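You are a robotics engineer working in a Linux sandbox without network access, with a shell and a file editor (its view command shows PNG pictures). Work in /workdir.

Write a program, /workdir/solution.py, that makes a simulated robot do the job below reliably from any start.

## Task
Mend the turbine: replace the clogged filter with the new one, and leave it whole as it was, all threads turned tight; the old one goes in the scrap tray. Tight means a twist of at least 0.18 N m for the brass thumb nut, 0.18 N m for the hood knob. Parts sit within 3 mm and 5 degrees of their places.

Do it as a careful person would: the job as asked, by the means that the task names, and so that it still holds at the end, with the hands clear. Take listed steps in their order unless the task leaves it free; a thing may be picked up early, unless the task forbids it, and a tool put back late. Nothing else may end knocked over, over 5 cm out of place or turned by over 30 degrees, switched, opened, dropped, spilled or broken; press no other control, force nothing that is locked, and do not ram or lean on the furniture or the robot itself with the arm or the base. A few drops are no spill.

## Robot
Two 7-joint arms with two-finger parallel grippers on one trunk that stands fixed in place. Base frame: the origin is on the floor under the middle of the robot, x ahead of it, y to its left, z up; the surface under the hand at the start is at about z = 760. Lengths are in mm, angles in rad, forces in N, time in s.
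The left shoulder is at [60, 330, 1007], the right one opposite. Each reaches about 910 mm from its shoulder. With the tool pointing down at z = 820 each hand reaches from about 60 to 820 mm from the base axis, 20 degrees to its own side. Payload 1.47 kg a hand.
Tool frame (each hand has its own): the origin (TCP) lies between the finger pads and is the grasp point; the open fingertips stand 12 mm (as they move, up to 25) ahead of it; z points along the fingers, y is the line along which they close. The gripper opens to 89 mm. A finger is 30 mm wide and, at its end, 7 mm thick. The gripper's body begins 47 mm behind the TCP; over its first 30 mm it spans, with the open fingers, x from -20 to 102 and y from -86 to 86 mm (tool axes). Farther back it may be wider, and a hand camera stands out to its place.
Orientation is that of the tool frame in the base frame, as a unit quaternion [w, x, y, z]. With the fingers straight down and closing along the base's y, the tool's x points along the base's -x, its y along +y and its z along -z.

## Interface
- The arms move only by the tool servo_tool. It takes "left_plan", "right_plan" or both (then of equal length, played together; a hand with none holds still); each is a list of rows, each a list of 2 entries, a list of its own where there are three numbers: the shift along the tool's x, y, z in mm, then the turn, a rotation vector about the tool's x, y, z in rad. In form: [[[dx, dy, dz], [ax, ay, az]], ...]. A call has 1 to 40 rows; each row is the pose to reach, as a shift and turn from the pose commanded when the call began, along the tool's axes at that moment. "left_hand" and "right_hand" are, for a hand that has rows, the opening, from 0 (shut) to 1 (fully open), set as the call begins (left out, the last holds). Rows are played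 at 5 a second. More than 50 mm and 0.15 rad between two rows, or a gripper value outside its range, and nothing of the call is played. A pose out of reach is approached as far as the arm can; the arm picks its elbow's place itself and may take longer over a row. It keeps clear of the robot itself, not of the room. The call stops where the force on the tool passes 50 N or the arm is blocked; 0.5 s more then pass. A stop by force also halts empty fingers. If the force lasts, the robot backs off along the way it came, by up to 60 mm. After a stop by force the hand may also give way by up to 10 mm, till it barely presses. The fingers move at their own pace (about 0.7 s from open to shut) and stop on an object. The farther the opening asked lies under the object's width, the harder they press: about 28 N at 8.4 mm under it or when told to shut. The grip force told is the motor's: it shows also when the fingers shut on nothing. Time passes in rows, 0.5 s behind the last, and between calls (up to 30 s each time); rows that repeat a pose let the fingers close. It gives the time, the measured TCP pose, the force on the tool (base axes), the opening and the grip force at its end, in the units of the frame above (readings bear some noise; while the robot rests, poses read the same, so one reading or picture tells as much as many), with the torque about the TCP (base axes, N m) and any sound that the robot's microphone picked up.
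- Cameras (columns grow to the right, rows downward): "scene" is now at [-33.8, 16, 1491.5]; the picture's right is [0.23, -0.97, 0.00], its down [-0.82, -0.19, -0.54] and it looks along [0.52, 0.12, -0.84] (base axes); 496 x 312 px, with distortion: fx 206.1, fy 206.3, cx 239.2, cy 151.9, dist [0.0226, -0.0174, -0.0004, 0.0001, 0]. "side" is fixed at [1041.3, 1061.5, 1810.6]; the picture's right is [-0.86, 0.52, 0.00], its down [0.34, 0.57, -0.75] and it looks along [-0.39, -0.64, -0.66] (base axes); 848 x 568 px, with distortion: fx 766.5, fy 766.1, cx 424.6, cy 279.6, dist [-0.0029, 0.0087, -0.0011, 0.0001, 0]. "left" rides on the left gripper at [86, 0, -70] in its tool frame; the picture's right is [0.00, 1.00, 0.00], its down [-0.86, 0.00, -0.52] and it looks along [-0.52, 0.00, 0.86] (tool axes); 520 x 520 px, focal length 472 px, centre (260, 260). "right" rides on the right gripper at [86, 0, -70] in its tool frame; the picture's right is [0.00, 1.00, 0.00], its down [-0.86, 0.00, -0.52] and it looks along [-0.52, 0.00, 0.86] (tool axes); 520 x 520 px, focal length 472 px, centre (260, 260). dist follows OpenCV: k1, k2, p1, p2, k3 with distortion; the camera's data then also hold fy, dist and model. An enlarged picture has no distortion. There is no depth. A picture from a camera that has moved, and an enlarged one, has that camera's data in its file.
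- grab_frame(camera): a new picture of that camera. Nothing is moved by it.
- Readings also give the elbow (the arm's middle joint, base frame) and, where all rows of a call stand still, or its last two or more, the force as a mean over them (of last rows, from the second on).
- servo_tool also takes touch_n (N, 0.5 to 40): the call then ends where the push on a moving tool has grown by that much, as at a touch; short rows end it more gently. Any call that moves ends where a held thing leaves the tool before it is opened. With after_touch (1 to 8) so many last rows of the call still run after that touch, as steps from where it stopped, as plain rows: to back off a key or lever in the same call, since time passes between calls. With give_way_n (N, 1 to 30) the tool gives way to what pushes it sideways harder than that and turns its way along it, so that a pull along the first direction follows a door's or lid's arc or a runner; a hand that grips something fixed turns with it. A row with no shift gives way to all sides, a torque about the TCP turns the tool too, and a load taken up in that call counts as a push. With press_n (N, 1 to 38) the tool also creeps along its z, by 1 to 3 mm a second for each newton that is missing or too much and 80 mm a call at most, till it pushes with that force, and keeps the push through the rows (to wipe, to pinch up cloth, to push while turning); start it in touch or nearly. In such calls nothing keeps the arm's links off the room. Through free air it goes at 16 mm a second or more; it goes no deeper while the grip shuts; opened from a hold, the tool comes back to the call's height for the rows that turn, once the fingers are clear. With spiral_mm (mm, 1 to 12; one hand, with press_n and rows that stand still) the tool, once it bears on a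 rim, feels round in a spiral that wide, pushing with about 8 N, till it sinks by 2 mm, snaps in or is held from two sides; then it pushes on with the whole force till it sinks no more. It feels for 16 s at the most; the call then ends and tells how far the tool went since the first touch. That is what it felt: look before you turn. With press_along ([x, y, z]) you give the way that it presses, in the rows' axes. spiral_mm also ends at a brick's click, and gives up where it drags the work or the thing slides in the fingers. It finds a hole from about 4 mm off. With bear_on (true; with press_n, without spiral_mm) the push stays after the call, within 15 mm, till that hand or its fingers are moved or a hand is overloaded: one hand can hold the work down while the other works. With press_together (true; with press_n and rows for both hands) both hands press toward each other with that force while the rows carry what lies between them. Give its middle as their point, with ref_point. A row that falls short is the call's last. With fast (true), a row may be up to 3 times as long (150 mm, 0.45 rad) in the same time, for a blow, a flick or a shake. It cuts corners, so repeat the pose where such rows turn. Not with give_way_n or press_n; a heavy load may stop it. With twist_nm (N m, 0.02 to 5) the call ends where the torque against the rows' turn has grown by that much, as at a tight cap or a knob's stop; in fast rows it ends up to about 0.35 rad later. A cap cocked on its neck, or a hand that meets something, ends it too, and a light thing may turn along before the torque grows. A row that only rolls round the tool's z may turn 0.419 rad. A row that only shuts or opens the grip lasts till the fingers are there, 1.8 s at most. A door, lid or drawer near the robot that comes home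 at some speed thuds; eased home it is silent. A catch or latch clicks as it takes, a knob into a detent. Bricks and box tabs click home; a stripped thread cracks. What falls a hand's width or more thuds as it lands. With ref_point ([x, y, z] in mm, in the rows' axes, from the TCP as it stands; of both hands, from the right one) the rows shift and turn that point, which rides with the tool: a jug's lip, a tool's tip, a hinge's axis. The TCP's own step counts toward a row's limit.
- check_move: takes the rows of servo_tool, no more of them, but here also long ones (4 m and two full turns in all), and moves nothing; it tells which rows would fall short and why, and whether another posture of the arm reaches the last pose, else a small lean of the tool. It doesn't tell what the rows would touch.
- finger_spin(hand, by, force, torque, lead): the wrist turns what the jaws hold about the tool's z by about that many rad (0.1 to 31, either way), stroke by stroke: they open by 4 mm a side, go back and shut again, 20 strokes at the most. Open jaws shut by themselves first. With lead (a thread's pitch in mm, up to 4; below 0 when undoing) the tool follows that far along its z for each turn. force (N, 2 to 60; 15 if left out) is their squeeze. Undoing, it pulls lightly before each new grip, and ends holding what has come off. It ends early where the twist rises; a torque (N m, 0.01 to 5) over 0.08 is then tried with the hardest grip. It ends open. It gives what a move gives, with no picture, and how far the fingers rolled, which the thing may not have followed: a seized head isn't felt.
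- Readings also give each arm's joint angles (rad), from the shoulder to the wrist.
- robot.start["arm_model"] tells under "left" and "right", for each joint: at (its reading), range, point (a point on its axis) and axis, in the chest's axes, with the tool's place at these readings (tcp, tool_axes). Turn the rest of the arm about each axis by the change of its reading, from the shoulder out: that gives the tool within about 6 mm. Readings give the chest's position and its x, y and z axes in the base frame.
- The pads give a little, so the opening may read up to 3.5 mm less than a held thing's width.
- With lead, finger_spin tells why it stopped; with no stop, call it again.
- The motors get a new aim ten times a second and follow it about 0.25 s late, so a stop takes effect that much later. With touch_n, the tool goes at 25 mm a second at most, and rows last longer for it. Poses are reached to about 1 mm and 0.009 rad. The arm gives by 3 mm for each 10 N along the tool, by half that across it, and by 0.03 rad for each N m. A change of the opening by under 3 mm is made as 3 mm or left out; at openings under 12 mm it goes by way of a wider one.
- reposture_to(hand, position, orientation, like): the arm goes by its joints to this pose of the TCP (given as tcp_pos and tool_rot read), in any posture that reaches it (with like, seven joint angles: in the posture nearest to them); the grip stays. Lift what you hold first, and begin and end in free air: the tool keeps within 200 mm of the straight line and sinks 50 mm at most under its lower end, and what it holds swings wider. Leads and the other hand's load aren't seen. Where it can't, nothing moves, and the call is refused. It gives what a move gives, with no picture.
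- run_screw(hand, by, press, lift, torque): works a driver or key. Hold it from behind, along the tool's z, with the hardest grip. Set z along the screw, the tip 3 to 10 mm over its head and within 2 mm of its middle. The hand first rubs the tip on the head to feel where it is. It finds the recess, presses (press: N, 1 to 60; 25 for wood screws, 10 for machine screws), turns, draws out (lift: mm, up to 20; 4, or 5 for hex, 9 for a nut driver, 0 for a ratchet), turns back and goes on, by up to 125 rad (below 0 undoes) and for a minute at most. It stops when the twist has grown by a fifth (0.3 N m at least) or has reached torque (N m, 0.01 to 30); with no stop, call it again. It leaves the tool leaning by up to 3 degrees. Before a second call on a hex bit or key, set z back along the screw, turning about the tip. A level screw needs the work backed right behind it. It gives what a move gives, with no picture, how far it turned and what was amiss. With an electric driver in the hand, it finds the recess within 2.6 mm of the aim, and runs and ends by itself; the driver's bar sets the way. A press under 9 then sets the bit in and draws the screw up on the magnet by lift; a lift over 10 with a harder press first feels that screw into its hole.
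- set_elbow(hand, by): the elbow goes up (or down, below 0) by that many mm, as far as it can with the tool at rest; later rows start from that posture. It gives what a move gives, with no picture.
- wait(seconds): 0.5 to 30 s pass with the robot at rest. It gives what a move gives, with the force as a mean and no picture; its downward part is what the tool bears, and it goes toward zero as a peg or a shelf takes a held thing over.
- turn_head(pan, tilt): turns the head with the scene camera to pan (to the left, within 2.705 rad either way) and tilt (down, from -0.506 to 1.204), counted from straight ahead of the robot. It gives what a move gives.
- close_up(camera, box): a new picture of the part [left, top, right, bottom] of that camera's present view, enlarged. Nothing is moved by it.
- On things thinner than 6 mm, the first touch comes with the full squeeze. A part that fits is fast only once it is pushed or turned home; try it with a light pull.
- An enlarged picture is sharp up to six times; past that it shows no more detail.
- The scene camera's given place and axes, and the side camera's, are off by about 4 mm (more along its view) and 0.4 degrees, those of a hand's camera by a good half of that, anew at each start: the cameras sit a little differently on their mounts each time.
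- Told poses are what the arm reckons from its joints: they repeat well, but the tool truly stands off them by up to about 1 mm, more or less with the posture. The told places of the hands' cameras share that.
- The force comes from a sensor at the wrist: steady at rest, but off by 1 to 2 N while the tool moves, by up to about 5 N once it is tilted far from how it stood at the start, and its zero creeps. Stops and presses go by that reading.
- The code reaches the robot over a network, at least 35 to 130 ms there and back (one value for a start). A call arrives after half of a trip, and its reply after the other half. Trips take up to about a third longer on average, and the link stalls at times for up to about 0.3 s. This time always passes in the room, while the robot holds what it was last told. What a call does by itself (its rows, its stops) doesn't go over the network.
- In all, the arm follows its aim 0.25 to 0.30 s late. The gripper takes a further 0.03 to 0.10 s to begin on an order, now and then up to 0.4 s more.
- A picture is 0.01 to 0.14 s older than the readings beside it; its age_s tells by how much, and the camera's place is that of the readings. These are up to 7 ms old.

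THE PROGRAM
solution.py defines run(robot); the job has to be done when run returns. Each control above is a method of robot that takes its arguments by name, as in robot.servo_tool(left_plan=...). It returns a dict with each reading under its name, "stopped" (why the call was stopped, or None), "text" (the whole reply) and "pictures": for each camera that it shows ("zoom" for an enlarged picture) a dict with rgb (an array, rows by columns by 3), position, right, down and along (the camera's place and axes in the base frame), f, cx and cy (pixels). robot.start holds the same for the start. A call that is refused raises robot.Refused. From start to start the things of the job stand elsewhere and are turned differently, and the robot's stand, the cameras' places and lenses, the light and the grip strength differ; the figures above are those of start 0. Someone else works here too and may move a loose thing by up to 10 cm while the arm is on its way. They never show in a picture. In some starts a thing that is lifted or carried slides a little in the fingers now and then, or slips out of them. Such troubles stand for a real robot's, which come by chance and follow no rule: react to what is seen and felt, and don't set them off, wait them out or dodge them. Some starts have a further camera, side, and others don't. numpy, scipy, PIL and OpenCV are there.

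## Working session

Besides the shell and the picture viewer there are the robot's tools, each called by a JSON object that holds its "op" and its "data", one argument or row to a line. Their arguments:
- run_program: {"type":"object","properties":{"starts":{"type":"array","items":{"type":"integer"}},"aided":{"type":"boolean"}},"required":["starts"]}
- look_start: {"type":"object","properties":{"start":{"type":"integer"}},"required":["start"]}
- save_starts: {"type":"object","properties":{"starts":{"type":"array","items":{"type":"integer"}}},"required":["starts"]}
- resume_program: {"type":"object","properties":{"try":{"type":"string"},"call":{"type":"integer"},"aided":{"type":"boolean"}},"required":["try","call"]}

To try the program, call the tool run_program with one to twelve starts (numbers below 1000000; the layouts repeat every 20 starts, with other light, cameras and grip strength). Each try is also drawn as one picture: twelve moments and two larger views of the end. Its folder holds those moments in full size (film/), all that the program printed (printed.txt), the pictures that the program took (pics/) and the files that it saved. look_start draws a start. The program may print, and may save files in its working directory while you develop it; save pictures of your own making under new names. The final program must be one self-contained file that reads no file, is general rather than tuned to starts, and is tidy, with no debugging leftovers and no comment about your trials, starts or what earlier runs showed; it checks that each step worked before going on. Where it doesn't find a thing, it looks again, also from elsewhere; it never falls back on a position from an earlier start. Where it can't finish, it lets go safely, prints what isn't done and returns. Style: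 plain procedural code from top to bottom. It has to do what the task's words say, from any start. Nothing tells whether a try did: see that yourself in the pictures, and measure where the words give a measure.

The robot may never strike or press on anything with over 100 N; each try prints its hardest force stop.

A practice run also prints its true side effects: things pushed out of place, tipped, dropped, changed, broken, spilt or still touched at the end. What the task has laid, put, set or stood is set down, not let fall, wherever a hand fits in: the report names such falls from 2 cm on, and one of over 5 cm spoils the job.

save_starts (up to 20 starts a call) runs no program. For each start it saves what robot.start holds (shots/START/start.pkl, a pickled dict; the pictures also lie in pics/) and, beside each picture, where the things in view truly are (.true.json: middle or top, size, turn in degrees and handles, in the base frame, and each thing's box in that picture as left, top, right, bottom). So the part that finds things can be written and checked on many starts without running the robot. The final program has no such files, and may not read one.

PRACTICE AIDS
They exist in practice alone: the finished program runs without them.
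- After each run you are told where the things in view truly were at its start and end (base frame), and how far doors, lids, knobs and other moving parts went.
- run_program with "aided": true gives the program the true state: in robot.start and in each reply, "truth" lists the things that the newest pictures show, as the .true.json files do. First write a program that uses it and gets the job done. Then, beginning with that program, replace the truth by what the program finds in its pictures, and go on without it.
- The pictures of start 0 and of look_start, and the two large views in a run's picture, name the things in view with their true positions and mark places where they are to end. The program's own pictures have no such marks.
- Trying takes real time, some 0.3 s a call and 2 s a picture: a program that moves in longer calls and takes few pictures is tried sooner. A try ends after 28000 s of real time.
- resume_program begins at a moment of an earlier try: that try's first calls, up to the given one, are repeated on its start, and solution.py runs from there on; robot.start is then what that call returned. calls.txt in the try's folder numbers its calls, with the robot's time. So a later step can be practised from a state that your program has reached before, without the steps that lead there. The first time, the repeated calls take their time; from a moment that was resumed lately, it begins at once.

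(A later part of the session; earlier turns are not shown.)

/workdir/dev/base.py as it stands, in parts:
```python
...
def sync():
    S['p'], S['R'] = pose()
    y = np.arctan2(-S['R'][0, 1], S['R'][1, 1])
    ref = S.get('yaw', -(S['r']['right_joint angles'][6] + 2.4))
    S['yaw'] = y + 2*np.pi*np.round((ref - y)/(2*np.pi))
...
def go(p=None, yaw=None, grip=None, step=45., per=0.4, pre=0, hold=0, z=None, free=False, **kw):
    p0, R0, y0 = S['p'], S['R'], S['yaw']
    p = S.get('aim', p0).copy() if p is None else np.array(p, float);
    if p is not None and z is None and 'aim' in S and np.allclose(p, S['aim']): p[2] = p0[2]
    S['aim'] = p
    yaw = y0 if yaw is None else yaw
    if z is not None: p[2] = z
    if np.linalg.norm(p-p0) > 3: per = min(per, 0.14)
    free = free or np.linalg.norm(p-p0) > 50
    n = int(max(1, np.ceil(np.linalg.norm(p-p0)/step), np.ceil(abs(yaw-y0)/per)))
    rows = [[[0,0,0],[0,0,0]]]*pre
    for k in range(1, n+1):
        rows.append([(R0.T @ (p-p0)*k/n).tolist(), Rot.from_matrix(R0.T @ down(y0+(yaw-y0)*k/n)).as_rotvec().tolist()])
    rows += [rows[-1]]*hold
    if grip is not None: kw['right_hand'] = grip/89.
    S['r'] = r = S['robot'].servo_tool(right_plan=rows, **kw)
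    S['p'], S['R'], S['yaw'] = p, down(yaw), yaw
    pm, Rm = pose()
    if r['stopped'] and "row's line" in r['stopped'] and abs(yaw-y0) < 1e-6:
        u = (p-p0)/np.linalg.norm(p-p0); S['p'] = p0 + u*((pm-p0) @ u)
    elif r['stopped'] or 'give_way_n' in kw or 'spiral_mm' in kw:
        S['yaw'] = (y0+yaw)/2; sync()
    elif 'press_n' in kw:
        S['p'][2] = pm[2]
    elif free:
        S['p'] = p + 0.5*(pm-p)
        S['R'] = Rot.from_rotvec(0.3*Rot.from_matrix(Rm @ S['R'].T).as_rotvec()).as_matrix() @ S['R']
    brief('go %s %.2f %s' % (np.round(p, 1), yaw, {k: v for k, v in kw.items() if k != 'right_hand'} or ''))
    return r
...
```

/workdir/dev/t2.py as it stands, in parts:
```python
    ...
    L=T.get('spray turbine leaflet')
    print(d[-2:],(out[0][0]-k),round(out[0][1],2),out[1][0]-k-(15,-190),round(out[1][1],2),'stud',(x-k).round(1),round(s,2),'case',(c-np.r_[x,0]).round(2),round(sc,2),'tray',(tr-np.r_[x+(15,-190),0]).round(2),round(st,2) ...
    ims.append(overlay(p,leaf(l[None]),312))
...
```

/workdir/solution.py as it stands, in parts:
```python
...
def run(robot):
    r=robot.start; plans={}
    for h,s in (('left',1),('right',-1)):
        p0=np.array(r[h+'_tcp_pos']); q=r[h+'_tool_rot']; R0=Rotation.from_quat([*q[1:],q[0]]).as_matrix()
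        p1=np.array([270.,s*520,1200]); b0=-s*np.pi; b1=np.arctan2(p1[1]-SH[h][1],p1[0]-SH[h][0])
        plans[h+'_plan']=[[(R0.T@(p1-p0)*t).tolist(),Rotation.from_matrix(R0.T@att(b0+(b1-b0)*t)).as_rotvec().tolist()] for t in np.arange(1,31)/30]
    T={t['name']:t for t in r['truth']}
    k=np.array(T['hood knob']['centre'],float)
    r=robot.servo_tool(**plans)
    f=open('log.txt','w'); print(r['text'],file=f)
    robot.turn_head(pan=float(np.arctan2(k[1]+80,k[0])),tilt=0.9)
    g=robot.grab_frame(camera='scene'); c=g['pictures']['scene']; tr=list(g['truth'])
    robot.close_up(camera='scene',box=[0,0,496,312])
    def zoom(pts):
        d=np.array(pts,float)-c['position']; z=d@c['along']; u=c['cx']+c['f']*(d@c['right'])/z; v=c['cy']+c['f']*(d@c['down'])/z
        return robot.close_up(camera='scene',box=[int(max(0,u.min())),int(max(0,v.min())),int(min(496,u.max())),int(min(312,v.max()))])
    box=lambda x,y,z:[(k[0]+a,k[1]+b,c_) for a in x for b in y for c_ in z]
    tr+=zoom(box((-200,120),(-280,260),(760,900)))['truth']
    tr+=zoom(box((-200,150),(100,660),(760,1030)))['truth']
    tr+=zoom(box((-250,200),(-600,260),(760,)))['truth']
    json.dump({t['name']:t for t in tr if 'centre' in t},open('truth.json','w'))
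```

View /workdir/v1.png

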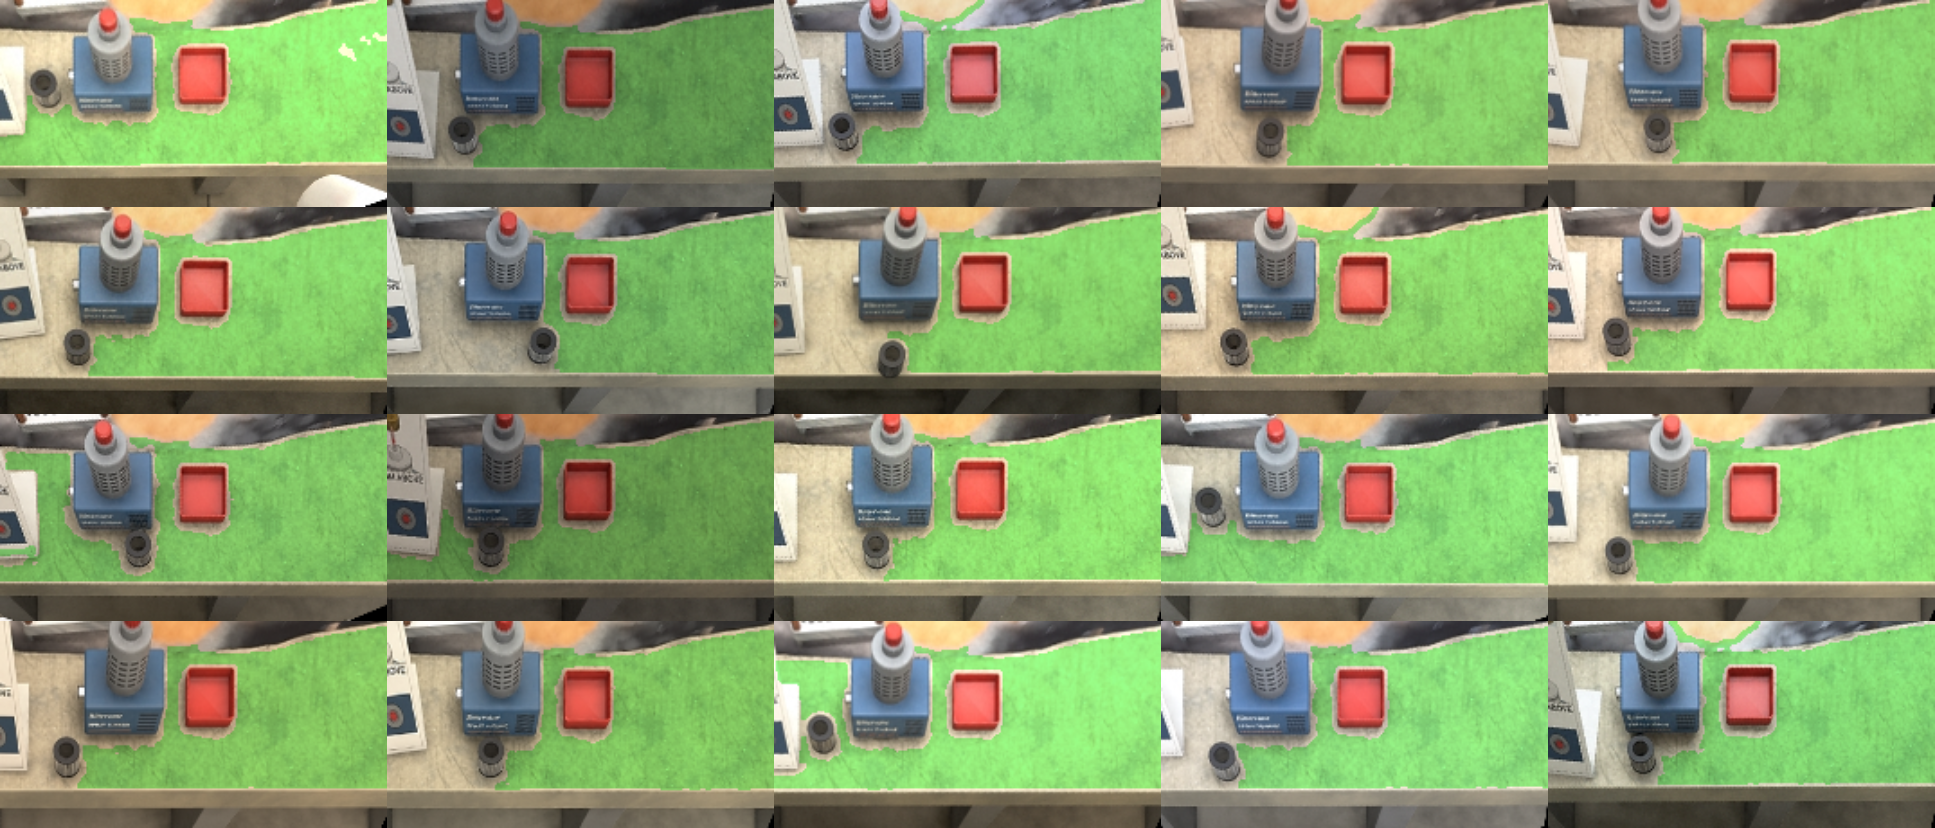

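```bash
cd /workdir; cat > src/a_head.py <<'E'
"""Mend the spray turbine: swap its clogged filter for the new one.

One hand takes the stack apart (knob, hood, nut, plate, filter), parks the parts on bare table, sets the old
filter in the scrap tray and builds the stack up again on the new filter. Things are found by fitting their
outlines to the edges in a picture. Lengths are in mm, angles in rad, places in the base frame.
"""
import cv2
import numpy as np
from scipy.ndimage import distance_transform_edt, label
from scipy.optimize import least_squares
from scipy.spatial.transform import Rotation

UP = np.array([0.0, 0.0, 1.0])
TABLE, TRAY_FLOOR, DECK, STUD_TIP = 760.0, 764.0, 835.0, 942.0
SHOULDERS = {'left': np.array([60.0, 330.0]), 'right': np.array([60.0, -330.0])}
FULL_OPENING = 89.0
TWIST = 0.3  # N m, well over the 0.18 that counts as tight

# Turned shapes as corners (radius, height), from the foot round the outside to the top.
FILTER = [(16, 0), (28, 0), (28, 45), (16, 45)]
PLATE = [(4.5, 0), (28, 0), (28, 3), (12, 3), (12, 14), (4.5, 14)]
NUT = [(5.25, 0), (13.8, 0), (13.8, 13), (5.25, 13)]
HOOD = [(3.7, 0), (38, 0), (38, 84), (20, 84), (20, 98), (19, 99), (3.7, 99)]
KNOB = [(0, 0), (15, 0), (15, 14), (11.7, 17), (0, 17)]
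SEAT = [(0, 0), (33.5, 0), (33.5, 4), (15, 4), (14, 14), (0, 14)]
STUD_END = [(0, -8), (3, -8), (3, -1), (2, 0), (0, 0)]
HOOD_AND_KNOB = HOOD[:-1] + [(r, z + 99) for r, z in KNOB[1:]]

# seat: height of the foot when fitted; hold: TCP above the foot; width: between the pads; thread: its length.
PARTS = {
    'old filter': dict(shape=FILTER, seat=839.0, hold=58.5, width=56),
    'new filter': dict(shape=FILTER, seat=839.0, hold=58.5, width=56),
    'plate': dict(shape=PLATE, seat=884.0, hold=29.0, width=24),
    'nut': dict(shape=NUT, seat=898.0, hold=26.5, width=27.5, pitch=1.25, thread=9.0),
    'hood': dict(shape=HOOD, seat=835.0, hold=110.0, width=40),
    'knob': dict(shape=KNOB, seat=934.0, hold=27.0, width=30, pitch=1.0, thread=6.0),
}

# Straight edges of the other things, about their own middles.
CASE_EDGES = [[(-59, -79, 834), (59, -79, 834), (59, 79, 834), (-59, 79, 834), (-59, -79, 834)]]
TRAY_EDGES = [[(-54, -49, 785), (54, -49, 785), (54, 49, 785), (-54, 49, 785), (-54, -49, 785)]]
LEAFLET_EDGES = [[(96, -210, 761), (-96, -210, 761), (52, -210, 1025), (52, 210, 1025), (-96, 210, 761),
                  (-96, -210, 761)]]

S = {}  # what is known of the arm and of the bench


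class Setback(Exception):
    """A step did not work as it should."""
#DEV-BEGIN
import pickle, time
LOG = open('log.txt', 'w'); REC = []
np.set_printoptions(suppress=True, precision=2, linewidth=250)
TRUE = {'old filter': 'clogged filter', 'new filter': 'new filter', 'plate': 'filter plate', 'nut': 'brass thumb nut', 'hood': 'filter hood', 'knob': 'hood knob', 'case': 'spray turbine'}
def note(*a):
    print('#%d %.0fs' % (S.get('calls', 0), S['reading']['clock']), *[round(float(x), 2) if isinstance(x, (float, np.floating)) else x for x in a], file=LOG, flush=True)
def truth(name):
    for t in S.get('truth', []):
        if t['name'] == TRUE.get(name) and 'centre' in t:
            return 'TRUE %s tilt %s z %s' % (t['centre'], t['tilt'], t['foot_top_z'])
    return ''
def record(tag, name, pic, result, support, **more):
    REC.append(dict(call=pic['call'], tag=tag, name=name, result=result, support=support, pose=measured(), mount=S['mount'].copy(), truth=S.get('truth'), stud=np.array(S.get('stud', 0)), **more))
    pickle.dump(REC, open('records.pkl', 'wb'))
    note(tag, name, 'pic', pic['call'], np.array(result), 'support', support, truth(name))
class Spy:
    def __init__(self, robot): self.robot, self.start, self.Refused = robot, robot.start, robot.Refused
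    def __getattr__(self, name):
        def call(**kw):
            r = getattr(self.robot, name)(**kw); S['calls'] = S.get('calls', 0) + 1
            if r.get('pictures'):
                S['truth'] = r.get('truth', [])
                for p in r['pictures'].values(): p['call'] = S['calls']
            if name in ('servo_tool', 'finger_spin', 'wait') and 'hand' in S:
                h = S['hand']
                extra = {k: v for k, v in r.items() if not k.startswith(('left', 'right', 'chest', 'head', 'text', 'pictures', 'truth', 'clock', 'stopped', 'arm_model'))}
                print('   #%d %.0fs' % (S['calls'], r['clock']), name[:5], {k: v for k, v in kw.items() if not k.endswith(('plan', 'hand'))} or '', r[h + '_tcp_pos'], 'j7 %.2f' % r[h + '_joint angles'][6], 'F', r[h + '_ft_force'], 'Tz', r[h + '_wrist_torque'][2], 'w', r[h + '_width'], (r['stopped'] or '')[:160], extra or '', file=LOG, flush=True)
            return r
        return call
#DEV-END
E
cat > src/b_see.py <<'E'


# ---------------------------------------------------------------- fitting outlines to pictures

def project(pic, points):
    offset = np.asarray(points, float) - pic['position']
    scale = pic['f'] / np.maximum(offset @ pic['along'], 1.0)
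    return np.stack([pic['cx'] - 0.5 + scale * (offset @ pic['right']),
                     pic['cy'] - 0.5 + scale * (offset @ pic['down'])], -1)


def sample(image, pixels):
    pixels = pixels.astype(np.float32)
    return cv2.remap(image, pixels[..., 0], pixels[..., 1], cv2.INTER_LINEAR)


def log_colour(pic):
    """Logarithms of red, green and blue, with the picture's brightness and colour cast taken out."""
    logs = np.log(cv2.GaussianBlur(pic['rgb'].astype(np.float32), (0, 0), 1.3) + 12)
    return logs - np.median(logs, (0, 1))


def edge_field(pic, blur):
    """For each pixel the doubled direction of its edge, as a vector whose length tells how clear the edge is."""
    key = ('edges', round(2 * np.log2(max(blur, 1.0))))
    if key not in pic:
        blur = 2 ** (key[1] / 2)
        smooth = cv2.GaussianBlur(16 * np.sqrt(pic['rgb'].astype(np.float32) + 4), (0, 0), blur)
        du, dv = (cv2.Sobel(smooth, -1, *order) * blur / 8 for order in ((1, 0), (0, 1)))
        uu, vv, uv = (du * du).mean(2), (dv * dv).mean(2), (du * dv).mean(2)
        strength = np.sqrt(uu + vv)
        gain = (0.6 + 0.4 * strength / (strength + 12)) / (uu + vv + 1)
        pic[key] = np.dstack([(uu - vv) * gain, 2 * uv * gain]).astype(np.float32)
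    return pic[key]


def turned_outline(shape, feet, axes, eye, count=36):
    """Rims and flanks of a turned shape at many places: points, tangents, and which of them the eye sees."""
    corners = np.array(shape, float)
    sides = np.roll(corners, -1, 0) - corners
    axes = np.broadcast_to(axes, feet.shape)
    high = ((eye - feet) * axes).sum(1, keepdims=True)
    toward = eye - feet - high * axes
    far = np.linalg.norm(toward, axis=1, keepdims=True) + 1e-6
    curves = []
    for (radius, level), after, before in zip(corners, sides, np.roll(sides, 1, 0)):
        angle = (np.arange(count) + 0.5) * 2 * np.pi / count
        faces = [side[1] * (far * np.cos(angle) - radius) > side[0] * (high - level) for side in (after, before)]
        if radius == corners[0, 0]:
            seen = faces[0 if level == corners[0, 1] else 1] & (radius > 0)
        elif before[0] * after[1] > before[1] * after[0]:
            seen = faces[0] | faces[1]
        else:
            seen = faces[0] & faces[1]
        curves.append(np.broadcast_arrays(angle, radius, level, seen, False))
        if after[0] == 0 and after[1] > 5:
            angle = np.arccos(np.minimum(radius / far, 1)) * np.repeat([-1, 1], count // 4)
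            levels = level + after[1] * np.tile(np.arange(count // 4) + 0.5, 2) / (count // 4)
            curves.append(np.broadcast_arrays(angle, radius, levels, far > radius, True))
    columns = [np.hstack(column) for column in zip(*curves)]
    angle, radius, level, seen, flank = (column[:, columns[3].any(0)] for column in columns)
    x, y = radius * np.cos(angle), radius * np.sin(angle)
    for disc_radius, disc_level in corners[corners[:, 0] > corners[0, 0]]:
        share = (disc_level - level) / (high - level)
        seen &= (share <= 0) | (share > 1) | (np.hypot(x + share * (far - x), y - share * y) > disc_radius - 0.02)
    basis = np.stack([toward / far, np.cross(axes, toward / far), axes], 1)
    tangents = np.stack([-y / radius * ~flank, x / radius * ~flank, flank], -1)
    return feet[:, None] + np.stack([x, y, level], -1) @ basis, tangents @ basis, seen


def straight_outline(lines, places, count=24):
    """The same for chains of straight edges at many places (x, y, turn)."""
    ends = np.array([pair for line in lines for pair in zip(line, line[1:])], float)
    ways = ends[:, 1] - ends[:, 0]
    points = (ends[:, :1] + ways[:, None] * ((np.arange(count) + 0.5) / count)[:, None]).reshape(-1, 3)
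    tangents = np.repeat(ways / np.linalg.norm(ways, axis=1, keepdims=True), count, 0)
    turns = Rotation.from_rotvec(-places[:, 2:] * UP).as_matrix()
    return points @ turns + (places * [1, 1, 0])[:, None], tangents @ turns, np.ones((len(places), len(points)), bool)


def edge_support(pic, outline, blur):
    """For each outline, about the share of it that lies along edges of the picture."""
    points, tangents, seen = outline
    pixels = project(pic, points)
    du, dv = np.moveaxis(project(pic, points + 0.2 * tangents) - pixels, -1, 0)
    shown = seen & (pixels > 1).all(-1) & (pixels < np.subtract(pic['rgb'].shape[1::-1], 2)).all(-1)
    field = sample(edge_field(pic, blur), pixels)
    match = (field[..., 0] * (dv * dv - du * du) - field[..., 1] * 2 * du * dv) / (du * du + dv * dv + 1e-12)
    return (match * shown).sum(1) / np.maximum(shown.sum(1), 0.7 * seen.sum(1) + 1)


def grid(centre, span, step):
    axes = [c + s * np.arange(-np.ceil(w / s), np.ceil(w / s) + 1) for c, w, s in np.broadcast(centre, span, step)]
    return np.stack(np.meshgrid(*axes, indexing='ij'), -1).reshape(-1, len(axes))


def fit(pic, model, centre, span, step, weight=None):
    """Search the model's parameters from coarse to fine; return the best ones and their support."""
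    step = np.broadcast_to(step, len(centre)).astype(float)
    depth = np.linalg.norm(model(np.array([centre], float))[0][0].mean(0) - pic['position'])
    while True:
        guesses = grid(centre, span, step)
        pixels = step[0] * pic['f'] / depth
        batches = np.array_split(guesses, len(guesses) // 1500 + 1)
        support = np.concatenate([edge_support(pic, model(batch), pixels / 2) for batch in batches])
        if weight:
            support *= weight(guesses)
        centre = guesses[support.argmax()]
        if pixels < 0.5:
            return centre, support.max()
        step = step / 2
        span = 3 * step * (np.asarray(span) > 0)


def fit_standing(pic, shape, level, near, span, weight=None):
    """Where, within span of near, an upright turned shape stands with its foot at this level."""
    def model(places):
        return turned_outline(shape, np.c_[places, np.full(len(places), level)], UP, pic['position'])
    return fit(pic, model, near[:2], span, min(span / 8, max(shape)[0] / 7), weight)


def fit_straight(pic, lines, near, span, turn_span):
    """Place and turn of a thing with straight edges."""
    step = min(span / 4, 6.0)
    size = np.abs(np.array(lines[0])[:, :2]).max()
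    return fit(pic, lambda places: straight_outline(lines, places), near, (span, span, turn_span),
               (step, step, step / size))


def coloured_patch(pic, colour, level, size, near, span):
    """The middle of the fullest square of red or blue at this level, and how full it is."""
    red, green, blue = np.moveaxis(log_colour(pic), -1, 0)
    mask = blue - red > 0.4 if colour == 'blue' else (red - green > 0.35) & (red + blue - 2 * green > 0.35)
    cells = grid([*near[:2], level], (span, span, 0), 5.0)
    side = round(len(cells) ** 0.5)
    plan = sample(mask.astype(np.float32), project(pic, cells.reshape(side, side, 3)))
    share = cv2.blur(plan, (size // 5, size // 5), borderType=cv2.BORDER_CONSTANT)
    return cells[share.argmax(), :2], share.max()
E
cat > src/c_arm.py <<'E'


# ---------------------------------------------------------------- the arm
# A pose is (x, y, z, bearing, lean about x, lean about y) of a tool that points down; the bearing is the
# direction in which its camera stands out.

def upright(xy, z, bearing):
    return np.array([xy[0], xy[1], z, bearing, 0.0, 0.0])


def raised(pose, by):
    return pose + [0, 0, by, 0, 0, 0]


def attitude(pose):
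    turn = Rotation.from_rotvec([pose[4], pose[5], 0]) * Rotation.from_rotvec(pose[3] * UP)
    return turn.as_matrix() * [1, -1, -1]


def heading(place):
    """The bearing at which the wrist is in the middle of its travel."""
    x, y = place[:2] - SHOULDERS[S['hand']]
    return np.arctan2(y, x)


def spare_reach(pose):
    """How much farther the arm could stretch at this pose."""
    flange = pose[:3] - 247 * attitude(pose)[:, 2]
    return 649 - np.hypot(np.linalg.norm(flange[:2] - SHOULDERS[S['hand']]) - 76, flange[2] - 1007)


def reading(name):
    return S['reading'][S['hand'] + '_' + name]


def measured():
    position = np.array(reading('tcp_pos'), float)
    turn = Rotation.from_quat(np.roll(reading('tool_rot'), -1)).as_matrix() * [1, -1, -1]
    lean = np.cross(UP, turn[:, 2]) / np.sinc(np.arccos(min(turn[2, 2], 1.0)) / np.pi)
    bearing = (Rotation.from_rotvec(-lean) * Rotation.from_matrix(turn)).as_rotvec()[2]
    rough = heading(position) + reading('joint angles')[6] * (1 if S['hand'] == 'left' else -1)
    return np.r_[position, bearing + 2 * np.pi * round((rough - bearing) / (2 * np.pi)), lean[:2]]


def use_hand(hand):
    S['hand'] = hand
    S['pose'] = measured()
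    S['opening'] = reading('width')


def move(*goals, step=40.0, settle=0, **options):
    """Go through the goals on straight lines. True if the arm got there, False if a touch or twist ended the move."""
    path = [S['pose']]
    for goal in goals:
        way = goal - path[-1]
        rows = int(max(np.linalg.norm(way[:3]) / step, np.linalg.norm(way[3:]) / 0.14)) + 1
        path += list(np.linspace(path[-1], goal, rows + 1)[1:])
    path += path[-1:] * settle
    for first in range(1, len(path), 40):
        start, poses = S['pose'], path[first:first + 40]
        back = attitude(start).T
        plan = [[(back @ (pose - start)[:3]).tolist(), Rotation.from_matrix(back @ attitude(pose)).as_rotvec().tolist()]
                for pose in poses]
        S['reading'] = S['robot'].servo_tool(**{S['hand'] + '_plan': plan}, **options)
        stop, reached = S['reading']['stopped'], measured()
        S['pose'] = poses[-1].copy()
        if stop and "row's line" in stop and np.allclose(np.delete(start, 2), np.delete(poses[-1], 2), atol=0.01):
            S['pose'][2] = reached[2]
        elif stop or 'spiral_mm' in options or np.linalg.norm((reached - S['pose'])[:3]) > 6:
            S['pose'] = reached
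        elif 'press_n' in options:
            S['pose'][2] = reached[2]
        elif not options:
            S['pose'] += (reached - S['pose']) * [0.5, 0.5, 0.5, 0.3, 0.3, 0.3]
        if S['held'] and (reading('width') < PARTS[S['held']]['width'] - 6 or 'left the tool' in (stop or '')):
            raise Setback('the %s slipped from the fingers' % S['held'])
        if stop and not {'touch_n', 'twist_nm', 'spiral_mm'} & set(options):
            raise Setback('the arm was stopped: ' + stop)
        if stop:
            return False
    return True


def set_fingers(opening):
    S['opening'] = opening
    move(S['pose'], **{S['hand'] + '_hand': min(opening / FULL_OPENING, 1.0)})


def feel_down(z, force=3.0, step=2.0):
    """Go straight down to z at most; True if the tool met something on the way."""
    return not move(raised(S['pose'], z - S['pose'][2]), step=step, touch_n=force)


def spin(by, pitch, torque):
    """Turn a threaded part stroke by stroke (clockwise if by is positive); return why that ended, if it did."""
    S['reading'] = S['robot'].finger_spin(hand=S['hand'], by=by, force=15, torque=torque, lead=pitch * np.sign(by))
    S['pose'] = measured()
    return S['reading']['stopped'] or ''


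def with_mount(pic, mount):
    """The picture with its camera shifted and turned by the mount's error, given in the camera's axes."""
    axes = np.c_[pic['right'], pic['down'], pic['along']]
    right, down, along = (axes @ Rotation.from_rotvec(mount[3:]).as_matrix()).T
    return dict(pic, position=pic['position'] + axes @ mount[:3], right=right, down=down, along=along)


def enlarge(camera, view, size, points):
    pixels = project(view, points)
    low = np.clip(pixels.min(0), 0, np.subtract(size, 40))
    high = np.clip(pixels.max(0), low + 40, size)
    return S['robot'].close_up(camera=camera, box=np.r_[low, high].round().astype(int).tolist())['pictures']['zoom']


def hand_picture(points=None):
    """A picture of the hand camera, enlarged to these points if any are given."""
    if points is None:
        pic = S['robot'].grab_frame(camera=S['hand'])['pictures'][S['hand']]
    else:
        pose = measured()
        axes = attitude(pose)
        view = dict(position=pose[:3] + axes @ [86, 0, -70], right=axes[:, 1], down=axes @ [-0.857, 0, -0.515],
                    along=axes @ [-0.515, 0, 0.857], f=472, cx=260, cy=260)
        pic = enlarge(S['hand'], view, (520, 520), points)
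    return with_mount(pic, S['mount'])


def head_picture(points):
    """A picture of the head camera, enlarged to these points."""
    view = S['head view']
    pic = enlarge('scene', view, view['rgb'].shape[1::-1], points)
    return dict(pic, position=pic['position'] + np.r_[S['head shift'], 0])


def turn_head(pan, tilt):
    S['reading'] = S['robot'].turn_head(pan=float(pan), tilt=tilt)
    S['head view'] = S['robot'].grab_frame(camera='scene')['pictures']['scene']


def around(xy, radius, low, high):
    """Points that enclose an upright cylinder."""
    angle = np.arange(12) * np.pi / 6
    return np.array([[xy[0] + radius * np.cos(a), xy[1] + radius * np.sin(a), z] for a in angle for z in (low, high)])


# ---------------------------------------------------------------- keeping clear of things

def shell(shape, foot):
    return np.vstack([around(foot, radius, foot[2] + level, foot[2] + level) for radius, level in shape])[::2]


def placed(points, place):
    return Rotation.from_rotvec(place[2] * UP).apply(points) + [place[0], place[1], 0]


def obstacles(skip=None):
    """Points on the upper sides of all that stands on the bench."""
    board = grid([-22, 0, 0], (74, 210, 0), (9.25, 15, 1))
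    board[:, 2] = TABLE + (board[:, 0] + 96) * 265 / 148
    case = np.r_[grid([0, 0, DECK], (60, 80, 0), 10), grid([0, 88, 812], (12, 6, 0), 6)]
    stud = np.r_[S['stud'], 0]
    clouds = [placed(board, S['leaflet']), placed(case, [*S['stud'], S['case turn']]),
              straight_outline(TRAY_EDGES, S['tray'][None], 12)[0][0]]
    if skip != 'stack':
        clouds += [shell(STUD_END, stud + STUD_TIP * UP)]
        clouds += [shell(PARTS[name]['shape'], stud + PARTS[name]['seat'] * UP) for name in S['stack']]
    clouds += [shell(PARTS[name]['shape'], foot) for name, foot in S['loose'].items() if name != skip]
    return np.vstack(clouds)


def clearance(pose, points, opening, held=None):
    """The least distance from the points to the gripper and its load, taken as boxes that reach far up."""
    half = opening / 2
    boxes = [(-15, 15, half + 8, 25), (-15, 15, half + 15, 11), (-17, 17, half + 26, -5), (-20, 20, half + 41, -28),
             (-36, 36, 47, -47), (0, 103, 16, -47), (-53, 0, 13, -75), (-48, 48, 48, -130)]
    if held:
        radius = max(PARTS[held]['shape'])[0]
        boxes.append((-radius, radius, radius, PARTS[held]['hold']))
    x, y, z = ((points - pose[:3]) @ attitude(pose)).T
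    back, front, side, depth = np.array(boxes, float).T[..., None]
    gaps = np.maximum([np.maximum(back - x, x - front), abs(y) - side, z - depth], 0)
    return np.linalg.norm(gaps, axis=0).min()


def travel(goal):
    """Go to the goal over whatever stands between."""
    points = obstacles()
    opening = PARTS[S['held']]['width'] if S['held'] else S['opening']
    way = goal - S['pose']
    path = np.linspace(S['pose'], goal, int(max(np.linalg.norm(way[:2]) / 25, np.linalg.norm(way[3:]) / 0.13)) + 2)
    for pose in path:
        while clearance(pose, points, opening, S['held']) < 12:
            pose[2] += 4
    levels = np.pad(path[:, 2], 1, mode='edge')
    path[:, 2] = np.max([levels[:-2], levels[1:-1], levels[2:]], 0)
    move(*path, goal, step=30.0 if S['held'] else 45.0, settle=1)


def grip_pose(name, foot, leans=(0.0,)):
    """The pose for holding a part that stands at foot with the most room round the gripper, and that room."""
    part, points = PARTS[name], obstacles(skip=name)
    points = points[np.linalg.norm(points[:, :2] - foot[:2], axis=1) < 220]
    best, best_merit, best_room = None, -np.inf, 0.0
    for lean in leans:
        for turn in np.linspace(-2.6, 2.6, 41):
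            bearing = heading(foot) + turn
            pose = np.r_[foot, bearing, -lean * np.sin(bearing), lean * np.cos(bearing)]
            pose[:3] += (part['hold'] - 20) * UP - 20 * attitude(pose)[:, 2] + 8 * abs(lean) * UP
            room = clearance(pose, np.r_[points, [foot - 500 * UP]], part['width'] + 14)
            room = min(room, spare_reach(raised(pose, 40)))
            beside = foot[:2] + 95 * np.array([np.cos(bearing), np.sin(bearing)])
            merit = min(room, 25) - 1.5 * abs(turn) - 60 * abs(lean) - 4 * (bare_radius(beside) == 0)
            if merit > best_merit:
                best, best_merit, best_room = pose, merit, room
    return best, best_room
E
cat > src/d_find.py <<'E'


# ---------------------------------------------------------------- finding things

def park_hand():
    """Take the hand up and aside, out of the head camera's view."""
    aside = np.array([270.0, 520.0 if S['hand'] == 'left' else -520.0])
    goal = upright(aside, 1200.0, heading(aside))
    up = raised(S['pose'], max(1060.0 - S['pose'][2], 0.0))
    while spare_reach(up) < 10 and up[2] > S['pose'][2]:
        up[2] -= 5
    move(up, goal)


def bare_radius(xy):
    """How far bare table extends round these places."""
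    cell = np.round((np.asarray(xy) - S['map corner']) / 4).astype(int)
    cell = np.clip(cell, 0, np.subtract(S['map'].shape, 1))
    return S['map'][cell[..., 0], cell[..., 1]]


def map_bare_table():
    """Map the even surface that the tray stands on."""
    cells = grid([S['tray'][0], S['tray'][1] - 50, TABLE], (260, 520, 0), 4.0).reshape(131, -1, 3)
    pic = head_picture(cells.reshape(-1, 3))
    colour = sample(log_colour(pic) + 9, project(pic, cells))
    near_tray = abs(np.linalg.norm(cells[..., :2] - S['tray'][:2], axis=2) - 95) < 10
    colour -= np.median(colour[near_tray], 0)
    brightness = colour.mean(2)
    slope = cv2.morphologyEx(brightness, cv2.MORPH_GRADIENT, np.ones((3, 3)))
    even = (np.linalg.norm(colour - brightness[..., None], axis=2) < 0.07) & (abs(brightness) < 0.35) & (slope < 0.12)
    regions = label(cv2.morphologyEx(cv2.medianBlur(even.astype(np.uint8), 3), cv2.MORPH_OPEN, np.ones((3, 3))))[0]
    table = regions == np.bincount(regions[near_tray & (regions > 0)], minlength=2)[1:].argmax() + 1
    S['map'], S['map corner'] = 4 * distance_transform_edt(np.pad(table[1:-1, 1:-1], 1)), cells[0, 0, :2]


def survey():
    """Find the turbine, the tray, the leaflet stand and the new filter with the head camera."""
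    for pan, tilt in ((0.1, 0.9), (-0.3, 0.8), (0.5, 0.8), (0.1, 0.6), (0.1, 1.1)):
        turn_head(pan, tilt)
        pic = head_picture(around((500, 0), 600, TABLE, TABLE))
        case, blue = coloured_patch(pic, 'blue', 820, 150, (500, 0), 400)
        tray, red = coloured_patch(pic, 'red', 772, 100, (500, 0), 500)
        if blue < 0.35 or red < 0.7:
            continue
        pic = head_picture(around(case, 130, TABLE, 950))
        S['stud'], stud_support = fit_standing(pic, HOOD_AND_KNOB, DECK, case, 50)
        S['case turn'] = fit_straight(pic, CASE_EDGES, [*S['stud'], 0], 5, 1.6)[0][2]
        pic = head_picture(around(tray, 110, TABLE, TABLE))
        S['tray'], tray_support = fit_straight(pic, TRAY_EDGES, [*tray, 0], 8, 0.8)
        beside = S['stud'] + [0, 390]
        pic = head_picture(around(beside, 300, TABLE, 1030))
        S['leaflet'], leaflet_support = fit_straight(pic, LEAFLET_EDGES, [*beside, 0], 150, 0.4)
        pic = head_picture(around(S['stud'], 270, TABLE, 800))
        spare, filter_support = fit_standing(pic, FILTER, TABLE, S['stud'], 300)
        S['loose']['new filter'] = np.r_[spare, TABLE]
        note('survey', S['stud'], stud_support, S['case turn'], 'tray', S['tray'], tray_support, 'leaflet', S['leaflet'], leaflet_support, 'filter', spare, filter_support) #DEV
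        if min(stud_support, tray_support, leaflet_support, filter_support) > 0.4:
            return map_bare_table()
    raise Setback('the turbine, the tray, the leaflet and the new filter were not all seen')


def stud_pose(z, turn=0.0):
    return upright(S['stud'], z, heading(S['stud']) + turn)


def calibrate():
    """Look at the knob from several sides and heights, and work out how the hand camera truly sits."""
    seen_by_head = S['stud']
    sight_stud()
    sights = []
    for aside, ahead, z, turn in ((0, 0, 1045, -2.1), (0, 0, 968, -2.1), (0, 0, 968, 0), (45, 0, 1020, 0),
                                  (-45, 0, 1020, 0), (0, -40, 1000, 0), (0, 0, 1045, 0), (0, 0, 1045, 2.1),
                                  (0, 0, 968, 2.1)):
        pose = stud_pose(z, turn)
        pose[:3] += attitude(pose) @ [ahead, aside, 0]
        if clearance(pose, obstacles(), FULL_OPENING) < 12 or spare_reach(pose) < 5:
            continue
        travel(pose)
        pic = hand_picture(around(S['stud'], 24, 932, 953))
        place, support = fit_standing(pic, KNOB, PARTS['knob']['seat'], S['stud'], 6)
        record('calib', 'knob', pic, place, support) #DEV
        if support > 0.3:
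            sights.append((pic, project(pic, [*place, 946])))
    if len(sights) < 5:
        raise Setback('the hand camera did not see the knob well enough')

    def misses(guess):
        errors = [(project(with_mount(pic, guess[:6]), [*guess[6:], 946]) - pixel) * 1500 / pic['f']
                  for pic, pixel in sights]
        return np.r_[np.ravel(errors), guess[:3] / 3, guess[3:6] / 0.005]

    result = least_squares(misses, np.r_[np.zeros(6), S['stud']], loss='soft_l1', x_scale='jac')
    S['mount'], S['stud'] = result.x[:6], result.x[6:]
    note('mount', S['mount'][:3], S['mount'][3:] * 1000, 'stud', S['stud'], 'res', result.fun[:-6] / 10) #DEV
    shift = S['stud'] - seen_by_head
    if np.linalg.norm(shift) < 25:
        S['head shift'] = shift
        for place in (S['tray'], S['leaflet'], S['map corner'], S['loose']['new filter']):
            place[:2] += shift


def sight_stud():
    """Look at the stack from above and renew the stud's place; the top part must be in its seat."""
    name = S['stack'][-1] if S['stack'] else 'bare seat'
    shape, level = (PARTS[name]['shape'], PARTS[name]['seat']) if S['stack'] else (SEAT, DECK)
    set_fingers(FULL_OPENING)
    for turn in (0.0, -1.2, 1.2):
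        travel(stud_pose(1045.0, turn))
        pic = hand_picture()
        case, blue = coloured_patch(pic, 'blue', DECK, 140, S['stud'], 150)
        place, support = fit_standing(pic, shape, level, case, 45)
        record('top', name, pic, place, support, blue=blue) #DEV
        if blue < 0.25 or support < 0.3:
            continue
        moved = np.linalg.norm(place - S['stud'])
        S['stud'] = place
        S['case turn'] = fit_straight(pic, CASE_EDGES, [*place, S['case turn']], 2, 0.8)[0][2]
        if moved > 25:
            continue
        travel(stud_pose(995.0, turn))
        shape_seen, level_seen = (shape, level) if name == 'knob' else (STUD_END, STUD_TIP)
        pic = hand_picture(around(place, 24, 925, 953))
        place, support = fit_standing(pic, shape_seen, level_seen, place, 4)
        record('tip', name, pic, place, support) #DEV
        if support > 0.3:
            S['stud'] = place
            return
    raise Setback('the %s was not seen on the turbine' % name)


def sight_loose(name, near, span, close=False):
    """Look for a standing part with the hand camera; return its foot, or None."""
    shape = PARTS[name]['shape']
    pic = hand_picture(around(near, max(shape)[0] + span, near[2], near[2] + shape[-1][1]) if close else None)
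    place, support = fit_standing(pic, shape, near[2], near, span)
    record('near' if close else 'far', name, pic, place, support, level=near[2]) #DEV
    return np.r_[place, near[2]] if support > 0.38 else None


def gauge_held():
    """The foot and the axis of the held part, in the tool's axes."""
    name, pose = S['held'], measured()
    shape, axes = PARTS[name]['shape'], attitude(pose)
    height = shape[-1][1]

    def in_tool(guesses):
        x, z, pitch = guesses.T
        axis = np.stack([np.sin(pitch), 0 * x, -np.cos(pitch)], -1)
        return np.stack([x, 0 * x, z], -1) - height * axis, axis

    def model(guesses):
        feet, part_axes = in_tool(guesses)
        return turned_outline(shape, pose[:3] + feet @ axes.T, part_axes @ axes.T, pic['position'])

    foot = pose[:3] + PARTS[name]['hold'] * axes[:, 2]
    pic = hand_picture(around(foot, max(shape)[0] + 8, foot[2] - 5, foot[2] + height + 3))
    best, support = fit(pic, model, (0, PARTS[name]['hold'] - height, 0), (10, 9, 0.3), (1.0, 1.5, 0.05))
    record('held', name, pic, best - [0, PARTS[name]['hold'] - height, 0], support) #DEV
    foot, axis = in_tool(best[None])
    return foot[0], axis[0]
E
cat > src/e_job.py <<'E'


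# ---------------------------------------------------------------- handling parts

def close_on(name):
    set_fingers(0.0)
    if not -4.0 < reading('width') - PARTS[name]['width'] < 2.0:
        set_fingers(min(reading('width') + 14, FULL_OPENING))
        raise Setback('the fingers did not close on the %s' % name)
    S['held'] = name


def let_go():
    width = PARTS[S['held']]['width']
    S['held'] = None
    set_fingers(width + 14)
    move(raised(S['pose'], 25.0), step=10.0)


def pose_for(foot, bearing, grip):
    """The pose that puts a part, held as gauged, upright with its foot at this place."""
    foot_in_tool, axis_in_tool = grip
    lean = -np.arcsin(axis_in_tool[0])
    pose = np.r_[foot, bearing, -lean * np.sin(bearing), lean * np.cos(bearing)]
    pose[:3] -= attitude(pose) @ foot_in_tool
    return pose


def parking_spot(name):
    """A place on bare table, clear of other things and within easy reach."""
    radius = max(PARTS[name]['shape'])[0]
    spots = grid([*S['tray'][:2], TABLE], (250, 500, 0), 10.0)
    spots = spots[bare_radius(spots[:, :2]) > radius + 12]
    room = bare_radius(spots[:, :2]) - radius
    for other, foot in S['loose'].items():
        room = np.minimum(room, np.linalg.norm((spots - foot)[:, :2], axis=1) - radius - max(PARTS[other]['shape'])[0] - 15)
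    stretch = np.linalg.norm(spots[:, :2] - SHOULDERS[S['hand']], axis=1)
    merit = np.minimum(room, 60) - 0.1 * np.linalg.norm(spots[:, :2] - S['stud'], axis=1) - 0.3 * np.maximum(stretch - 600, 0)
    for spot in spots[np.argsort(-merit)][:200:2]:
        if grip_pose(name, spot)[1] > 15:
            return spot
    raise Setback('there is no free place for the %s' % name)


def set_down(foot):
    """Stand the held part at this place, feeling for the surface."""
    name = S['held']
    pose = grip_pose(name, foot)[0]
    travel(raised(pose, 35.0))
    pose = pose_for(foot, pose[3], gauge_held())
    move(raised(pose, 8.0), step=15.0)
    if not feel_down(pose[2] - 6, step=1.5) or S['pose'][2] > pose[2] + 4:
        raise Setback('the %s did not come to stand' % name)
    note('set down', name, foot, 'dz', S['pose'][2] - pose[2]) #DEV
    S['loose'][name] = foot
    let_go()


def pick_up(name):
    """Take a part that stands on the bench."""
    part = PARTS[name]
    for _ in range(4):
        foot = S['loose'][name]
        pose, room = grip_pose(name, foot, (0.0, 0.15, -0.15, 0.3, -0.3))
        note('grip pose', name, pose, 'room', room) #DEV
        set_fingers(FULL_OPENING if room > 24 else part['width'] + 14)
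        travel(raised(pose, 110.0))
        found = sight_loose(name, foot, 125)
        if found is None:
            raise Setback('the %s is not where it stood' % name)
        S['loose'][name] = found
        if np.linalg.norm(found - foot) > 6:
            continue
        pose[:3] += found - foot
        set_fingers(part['width'] + 14)
        move(raised(pose, 22.0), step=25.0, settle=1)
        foot = sight_loose(name, found, 8, close=True)
        if foot is None:
            continue
        pose[:3] += foot - found
        move(raised(pose, 16.0))
        if feel_down(pose[2], force=4.0) and S['pose'][2] > pose[2] + 2:
            move(raised(pose, 22.0))
            continue
        close_on(name)
        del S['loose'][name]
        return move(raised(S['pose'], 30.0), step=10.0)
    raise Setback('the %s could not be taken up' % name)


def take_off(name):
    """Take the top part off the stud, unscrewing it if it has a thread."""
    part = PARTS[name]
    sight_stud()
    set_fingers(part['width'] + 14)
    pose = stud_pose(part['seat'] + part['hold'], -np.pi / 2 if 'pitch' in part else 0.0)
    move(raised(pose, max(20.0, STUD_TIP + 35 - pose[2])))
    move(raised(pose, 16.0), step=15.0)
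    if feel_down(pose[2], force=4.0) and S['pose'][2] > pose[2] + 2:
        raise Setback('the fingers met something beside the %s' % name)
    close_on(name)
    gauge_held() #DEV
    if 'pitch' in part:
        S['held'] = None
        if not any('come off' in spin(-31, part['pitch'], 0.45) for _ in range(6)):
            raise Setback('the %s does not come off its thread' % name)
        close_on(name)
    S['stack'].pop()
    if not move(raised(S['pose'], STUD_TIP + 12 + part['hold'] - S['pose'][2]), step=4.0, touch_n=8.0):
        raise Setback('the %s does not lift off the stud' % name)


def put_on(name):
    """Lower the held part over the stud, down to its seat or to the start of its thread."""
    part = PARTS[name]
    turn = 2.4 if 'pitch' in part else 0.0
    travel(stud_pose(STUD_TIP + 14 + part['hold'], turn))
    grip = gauge_held()
    pic = hand_picture(); record('case', 'case', pic, *fit_straight(pic, CASE_EDGES, [*S['stud'], S['case turn']], 8, 0.1)) #DEV
    rest = part['seat'] + part.get('thread', 0.0)
    pose = pose_for([*S['stud'], rest], heading(S['stud']) + turn, grip)
    move(raised(pose, STUD_TIP + 4 - rest), step=4.0, settle=1)
    note('aligned', name, (measured() - pose)[[0, 1, 4, 5]] * [1, 1, 100, 100]) #DEV
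    for _ in range(3):
        touched = feel_down(pose[2] - 4)
        note('touch', name, touched, 'dz', S['pose'][2] - pose[2], (measured() - pose)[:2]) #DEV
        if not touched:
            raise Setback('the %s met no seat' % name)
        if S['pose'][2] < pose[2] + 2.0:
            return
        move(S['pose'], press_n=8.0, spiral_mm=3.0)
        move(raised(S['pose'], 1.5))
    raise Setback('the %s does not go down the stud' % name)


def screw_tight(name):
    """Start the held part on its thread, and turn it until the twist is reached."""
    part = PARTS[name]
    move(S['pose'] - [0, 0, 0, 4.8, 0, 0], press_n=4.0, twist_nm=0.25)
    low = measured()[2]
    move(raised(S['pose'], 4.5), step=1.0, settle=2)
    note('pull', name, measured()[2] - low, reading('ft_force')) #DEV
    if measured()[2] > low + 3.8:
        raise Setback('the %s did not catch its thread' % name)
    move(raised(S['pose'], -3.5), step=1.0)
    S['held'] = None
    S['stack'].append(name)
    set_fingers(part['width'] + 12)
    move(stud_pose(part['seat'] + part['thread'] - part['pitch'] + part['hold'], np.pi / 2))
    if not any('torque asked' in spin(31, part['pitch'], TWIST) for _ in range(6)):
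        raise Setback('the %s does not get tight' % name)
    note('tight', name, 'dz', S['pose'][2] - part['seat'] - part['hold']) #DEV
    set_fingers(part['width'] + 14)
    move(raised(S['pose'], 25.0), step=10.0)


# ---------------------------------------------------------------- the job

def run(robot):
    robot = Spy(robot) #DEV
    S.update(robot=robot, reading=robot.start, held=None, mount=np.zeros(6), loose={},
             stack=['old filter', 'plate', 'nut', 'hood', 'knob'])
    S['head shift'] = np.zeros(2)
    try:
        for hand in SHOULDERS:
            use_hand(hand)
            park_hand()
        survey()
        stretch = {hand: np.linalg.norm(S['stud'] - shoulder) for hand, shoulder in SHOULDERS.items()}
        use_hand('right' if stretch['right'] < max(635, stretch['left']) else 'left')
        calibrate()
        for name in ('knob', 'hood', 'nut', 'plate'):
            take_off(name)
            set_down(parking_spot(name))
        take_off('old filter')
        travel(raised(grip_pose('old filter', np.r_[S['tray'][:2], TRAY_FLOOR])[0], 100.0)) #DEV
        pic = hand_picture(); record('tray', 'tray', pic, *fit_straight(pic, TRAY_EDGES, S['tray'], 12, 0.1)) #DEV
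        set_down(np.r_[S['tray'][:2], TRAY_FLOOR])
        for name in ('new filter', 'plate', 'nut', 'hood', 'knob'):
            sight_stud()
            pick_up(name)
            put_on(name)
            if 'pitch' in PARTS[name]:
                screw_tight(name)
            else:
                S['stack'].append(name)
                let_go()
        sight_stud()
        park_hand()
        print('done')
    except Setback as trouble:
        print('Not done:', trouble)
        note('SETBACK', trouble) #DEV
        S['held'] = None #DEV
        robot.wait(seconds=2); hand_picture(); [note(n, truth(n)) for n in PARTS] #DEV
        park_hand(); head_picture(around(S['stud'] - [0, 200], 350, TABLE, TABLE)); [note(n, truth(n)) for n in PARTS] #DEV
E
cat > dev/build.sh <<'E'
#!/bin/bash
cd /workdir; cat src/[a-e]_*.py > dev/full.py
if [ "$1" = final ]; then sed '/^#DEV-BEGIN/,/^#DEV-END/d; /#DEV$/d' dev/full.py > solution.py; else cp dev/full.py solution.py; fi
python3 -m py_compile solution.py && wc -l solution.py
E
chmod +x dev/build.sh; dev/build.sh; python3 - <<'E'
import sys,os; sys.path.insert(0,'/workdir/dev'); os.chdir('/tmp')
from full import *
# lean sign checks
S.update(hand='right')
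ax=np.array([np.sin(.2),0,-np.cos(.2)])
p=pose_for([400,0,760],.7,(np.array([1,0,27.]),ax)); print(attitude(p)@ax, p[:3]+attitude(p)@[1,0,27])
E
```

```text
790 solution.py
[0. 0. 1.] [400.   0. 760.]
```

{"op": "run_program", "data": {
  "starts": [40,44],
  "aided": true
}}

```text
start 40: the program ran to its end; ended at 34 s after 41 calls; force stops 0; side effects: none; picture: runs/015_start40/film.png
truly, at the start (base frame, mm): new filter middle [409.0, 217.0, 782.0], turned 162.0 degrees; filter hood middle [425.0, 70.0, 884.0], turned -90.0 degrees; hood knob middle [425.0, 70.0, 942.0], turned -90.0 degrees; scrap tray top [440.0, -120.0, 764.0], turned -90.0 degrees; rack pole middle [584.0, 268.0, 874.0], turned -152.0 degrees; spray turbine leaflet middle [419.0, 480.0, 893.0], turned -90.0 degrees; rack pole middle [598.0, 93.0, 874.0], turned 161.0 degrees; spray turbine middle [425.0, 77.0, 851.0], turned -90.0 degrees; scrap tray middle [440.0, -120.0, 772.0], turned -90.0 degrees
truly, at the end (base frame, mm): new filter middle [409.0, 217.0, 782.0], turned 162.0 degrees; filter hood middle [425.0, 70.0, 884.0], turned -90.0 degrees; hood knob middle [425.0, 70.0, 942.0], turned -90.0 degrees; scrap tray top [440.0, -120.0, 764.0], turned -90.0 degrees; spray turbine leaflet middle [419.0, 480.0, 893.0], turned -90.0 degrees
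solution.py:147: RuntimeWarning: invalid value encountered in divide
  tangents = np.stack([-y / radius * ~flank, x / radius * ~flank, flank], -1)
Not done: the turbine, the tray, the leaflet and the new filter were not all seen

start 44: the program ran to its end; ended at 34 s after 41 calls; force stops 0; side effects: none; picture: runs/015_start44/film.png
truly, at the start (base frame, mm): new filter middle [452.0, 84.0, 782.0], turned -172.0 degrees; filter hood middle [575.0, 70.0, 884.0], turned -90.0 degrees; hood knob middle [575.0, 70.0, 942.0], turned -90.0 degrees; scrap tray top [590.0, -120.0, 764.0], turned -90.0 degrees; scrap tray middle [590.0, -120.0, 772.0], turned -90.0 degrees
truly, at the end (base frame, mm): new filter middle [452.0, 84.0, 782.0], turned -172.0 degrees; filter hood middle [575.0, 70.0, 884.0], turned -90.0 degrees; hood knob middle [575.0, 70.0, 942.0], turned -90.0 degrees; scrap tray top [590.0, -120.0, 764.0], turned -90.0 degrees
solution.py:147: RuntimeWarning: invalid value encountered in divide
  tangents = np.stack([-y / radius * ~flank, x / radius * ~flank, flank], -1)
Not done: the turbine, the tray, the leaflet and the new filter were not all seen
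```

```bash
cd /workdir; sed -i 's/^HOOD_AND_KNOB = .*/HOOD_AND_KNOB = [(0, 0)] + HOOD[1:-1] + [(r, z + 99) for r, z in KNOB[1:]]/' src/a_head.py; dev/build.sh; grep survey runs/015_start4*/log.txt | cut -c1-220
```

```text
790 solution.py
runs/015_start40/log.txt:#9 14s survey [350.45   5.45] nan -0.77 tray [ 442.75 -116.5     0.01] 0.73 leaflet [418.7  486.2    0.01] 0.75 filter [408.95 219.95] 0.63
runs/015_start40/log.txt:#16 18s survey [350.45   5.45] nan 0.81 tray [ 440.5  -115.25    0.01] 0.73 leaflet [415.7  485.45   0.01] 0.75 filter [406.95 220.45] 0.66
runs/015_start40/log.txt:#23 21s survey [355.45   5.45] nan -0.74 tray [ 444.75 -118.5     0.  ] 0.73 leaflet [419.95 483.2    0.01] 0.76 filter [411.45 217.95] 0.72
runs/015_start40/log.txt:#30 25s survey [350.45   0.45] nan 0.8 tray [ 442.   -118.75    0.  ] 0.73 leaflet [416.45 481.95   0.01] 0.77 filter [408.45 216.95] 0.64
runs/015_start40/log.txt:#37 29s survey [355.45   5.45] nan 0.62 tray [ 444.   -115.25    0.01] 0.73 leaflet [419.95 488.45   0.01] 0.71 filter [410.45 221.95] 0.71
runs/015_start44/log.txt:#9 14s survey [505.45   0.45] nan 0.6 tray [ 599.75 -123.      0.  ] 0.72 leaflet [565.45 457.95  -0.1 ] 0.69 filter [458.95  80.45] 0.64
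runs/015_start44/log.txt:#16 17s survey [505.45  -4.55] nan 0.65 tray [ 600.   -127.75    0.  ] 0.73 leaflet [564.7  454.45  -0.11] 0.67 filter [458.45  77.45] 0.64
runs/015_start44/log.txt:#23 21s survey [500.45   0.45] nan -0.87 tray [ 596.25 -120.25   -0.01] 0.73 leaflet [565.7 460.2  -0.1] 0.69 filter [458.45  82.95] 0.64
runs/015_start44/log.txt:#30 24s survey [505.45   0.45] nan 0.59 tray [ 598.25 -123.      0.  ] 0.74 leaflet [565.45 458.7   -0.1 ] 0.7 filter [460.45  80.95] 0.68
runs/015_start44/log.txt:#37 28s survey [505.45   0.45] nan 0.5 tray [ 599.5  -125.75   -0.  ] 0.72 leaflet [564.7 457.2  -0.1] 0.7 filter [458.95  79.95] 0.64
```

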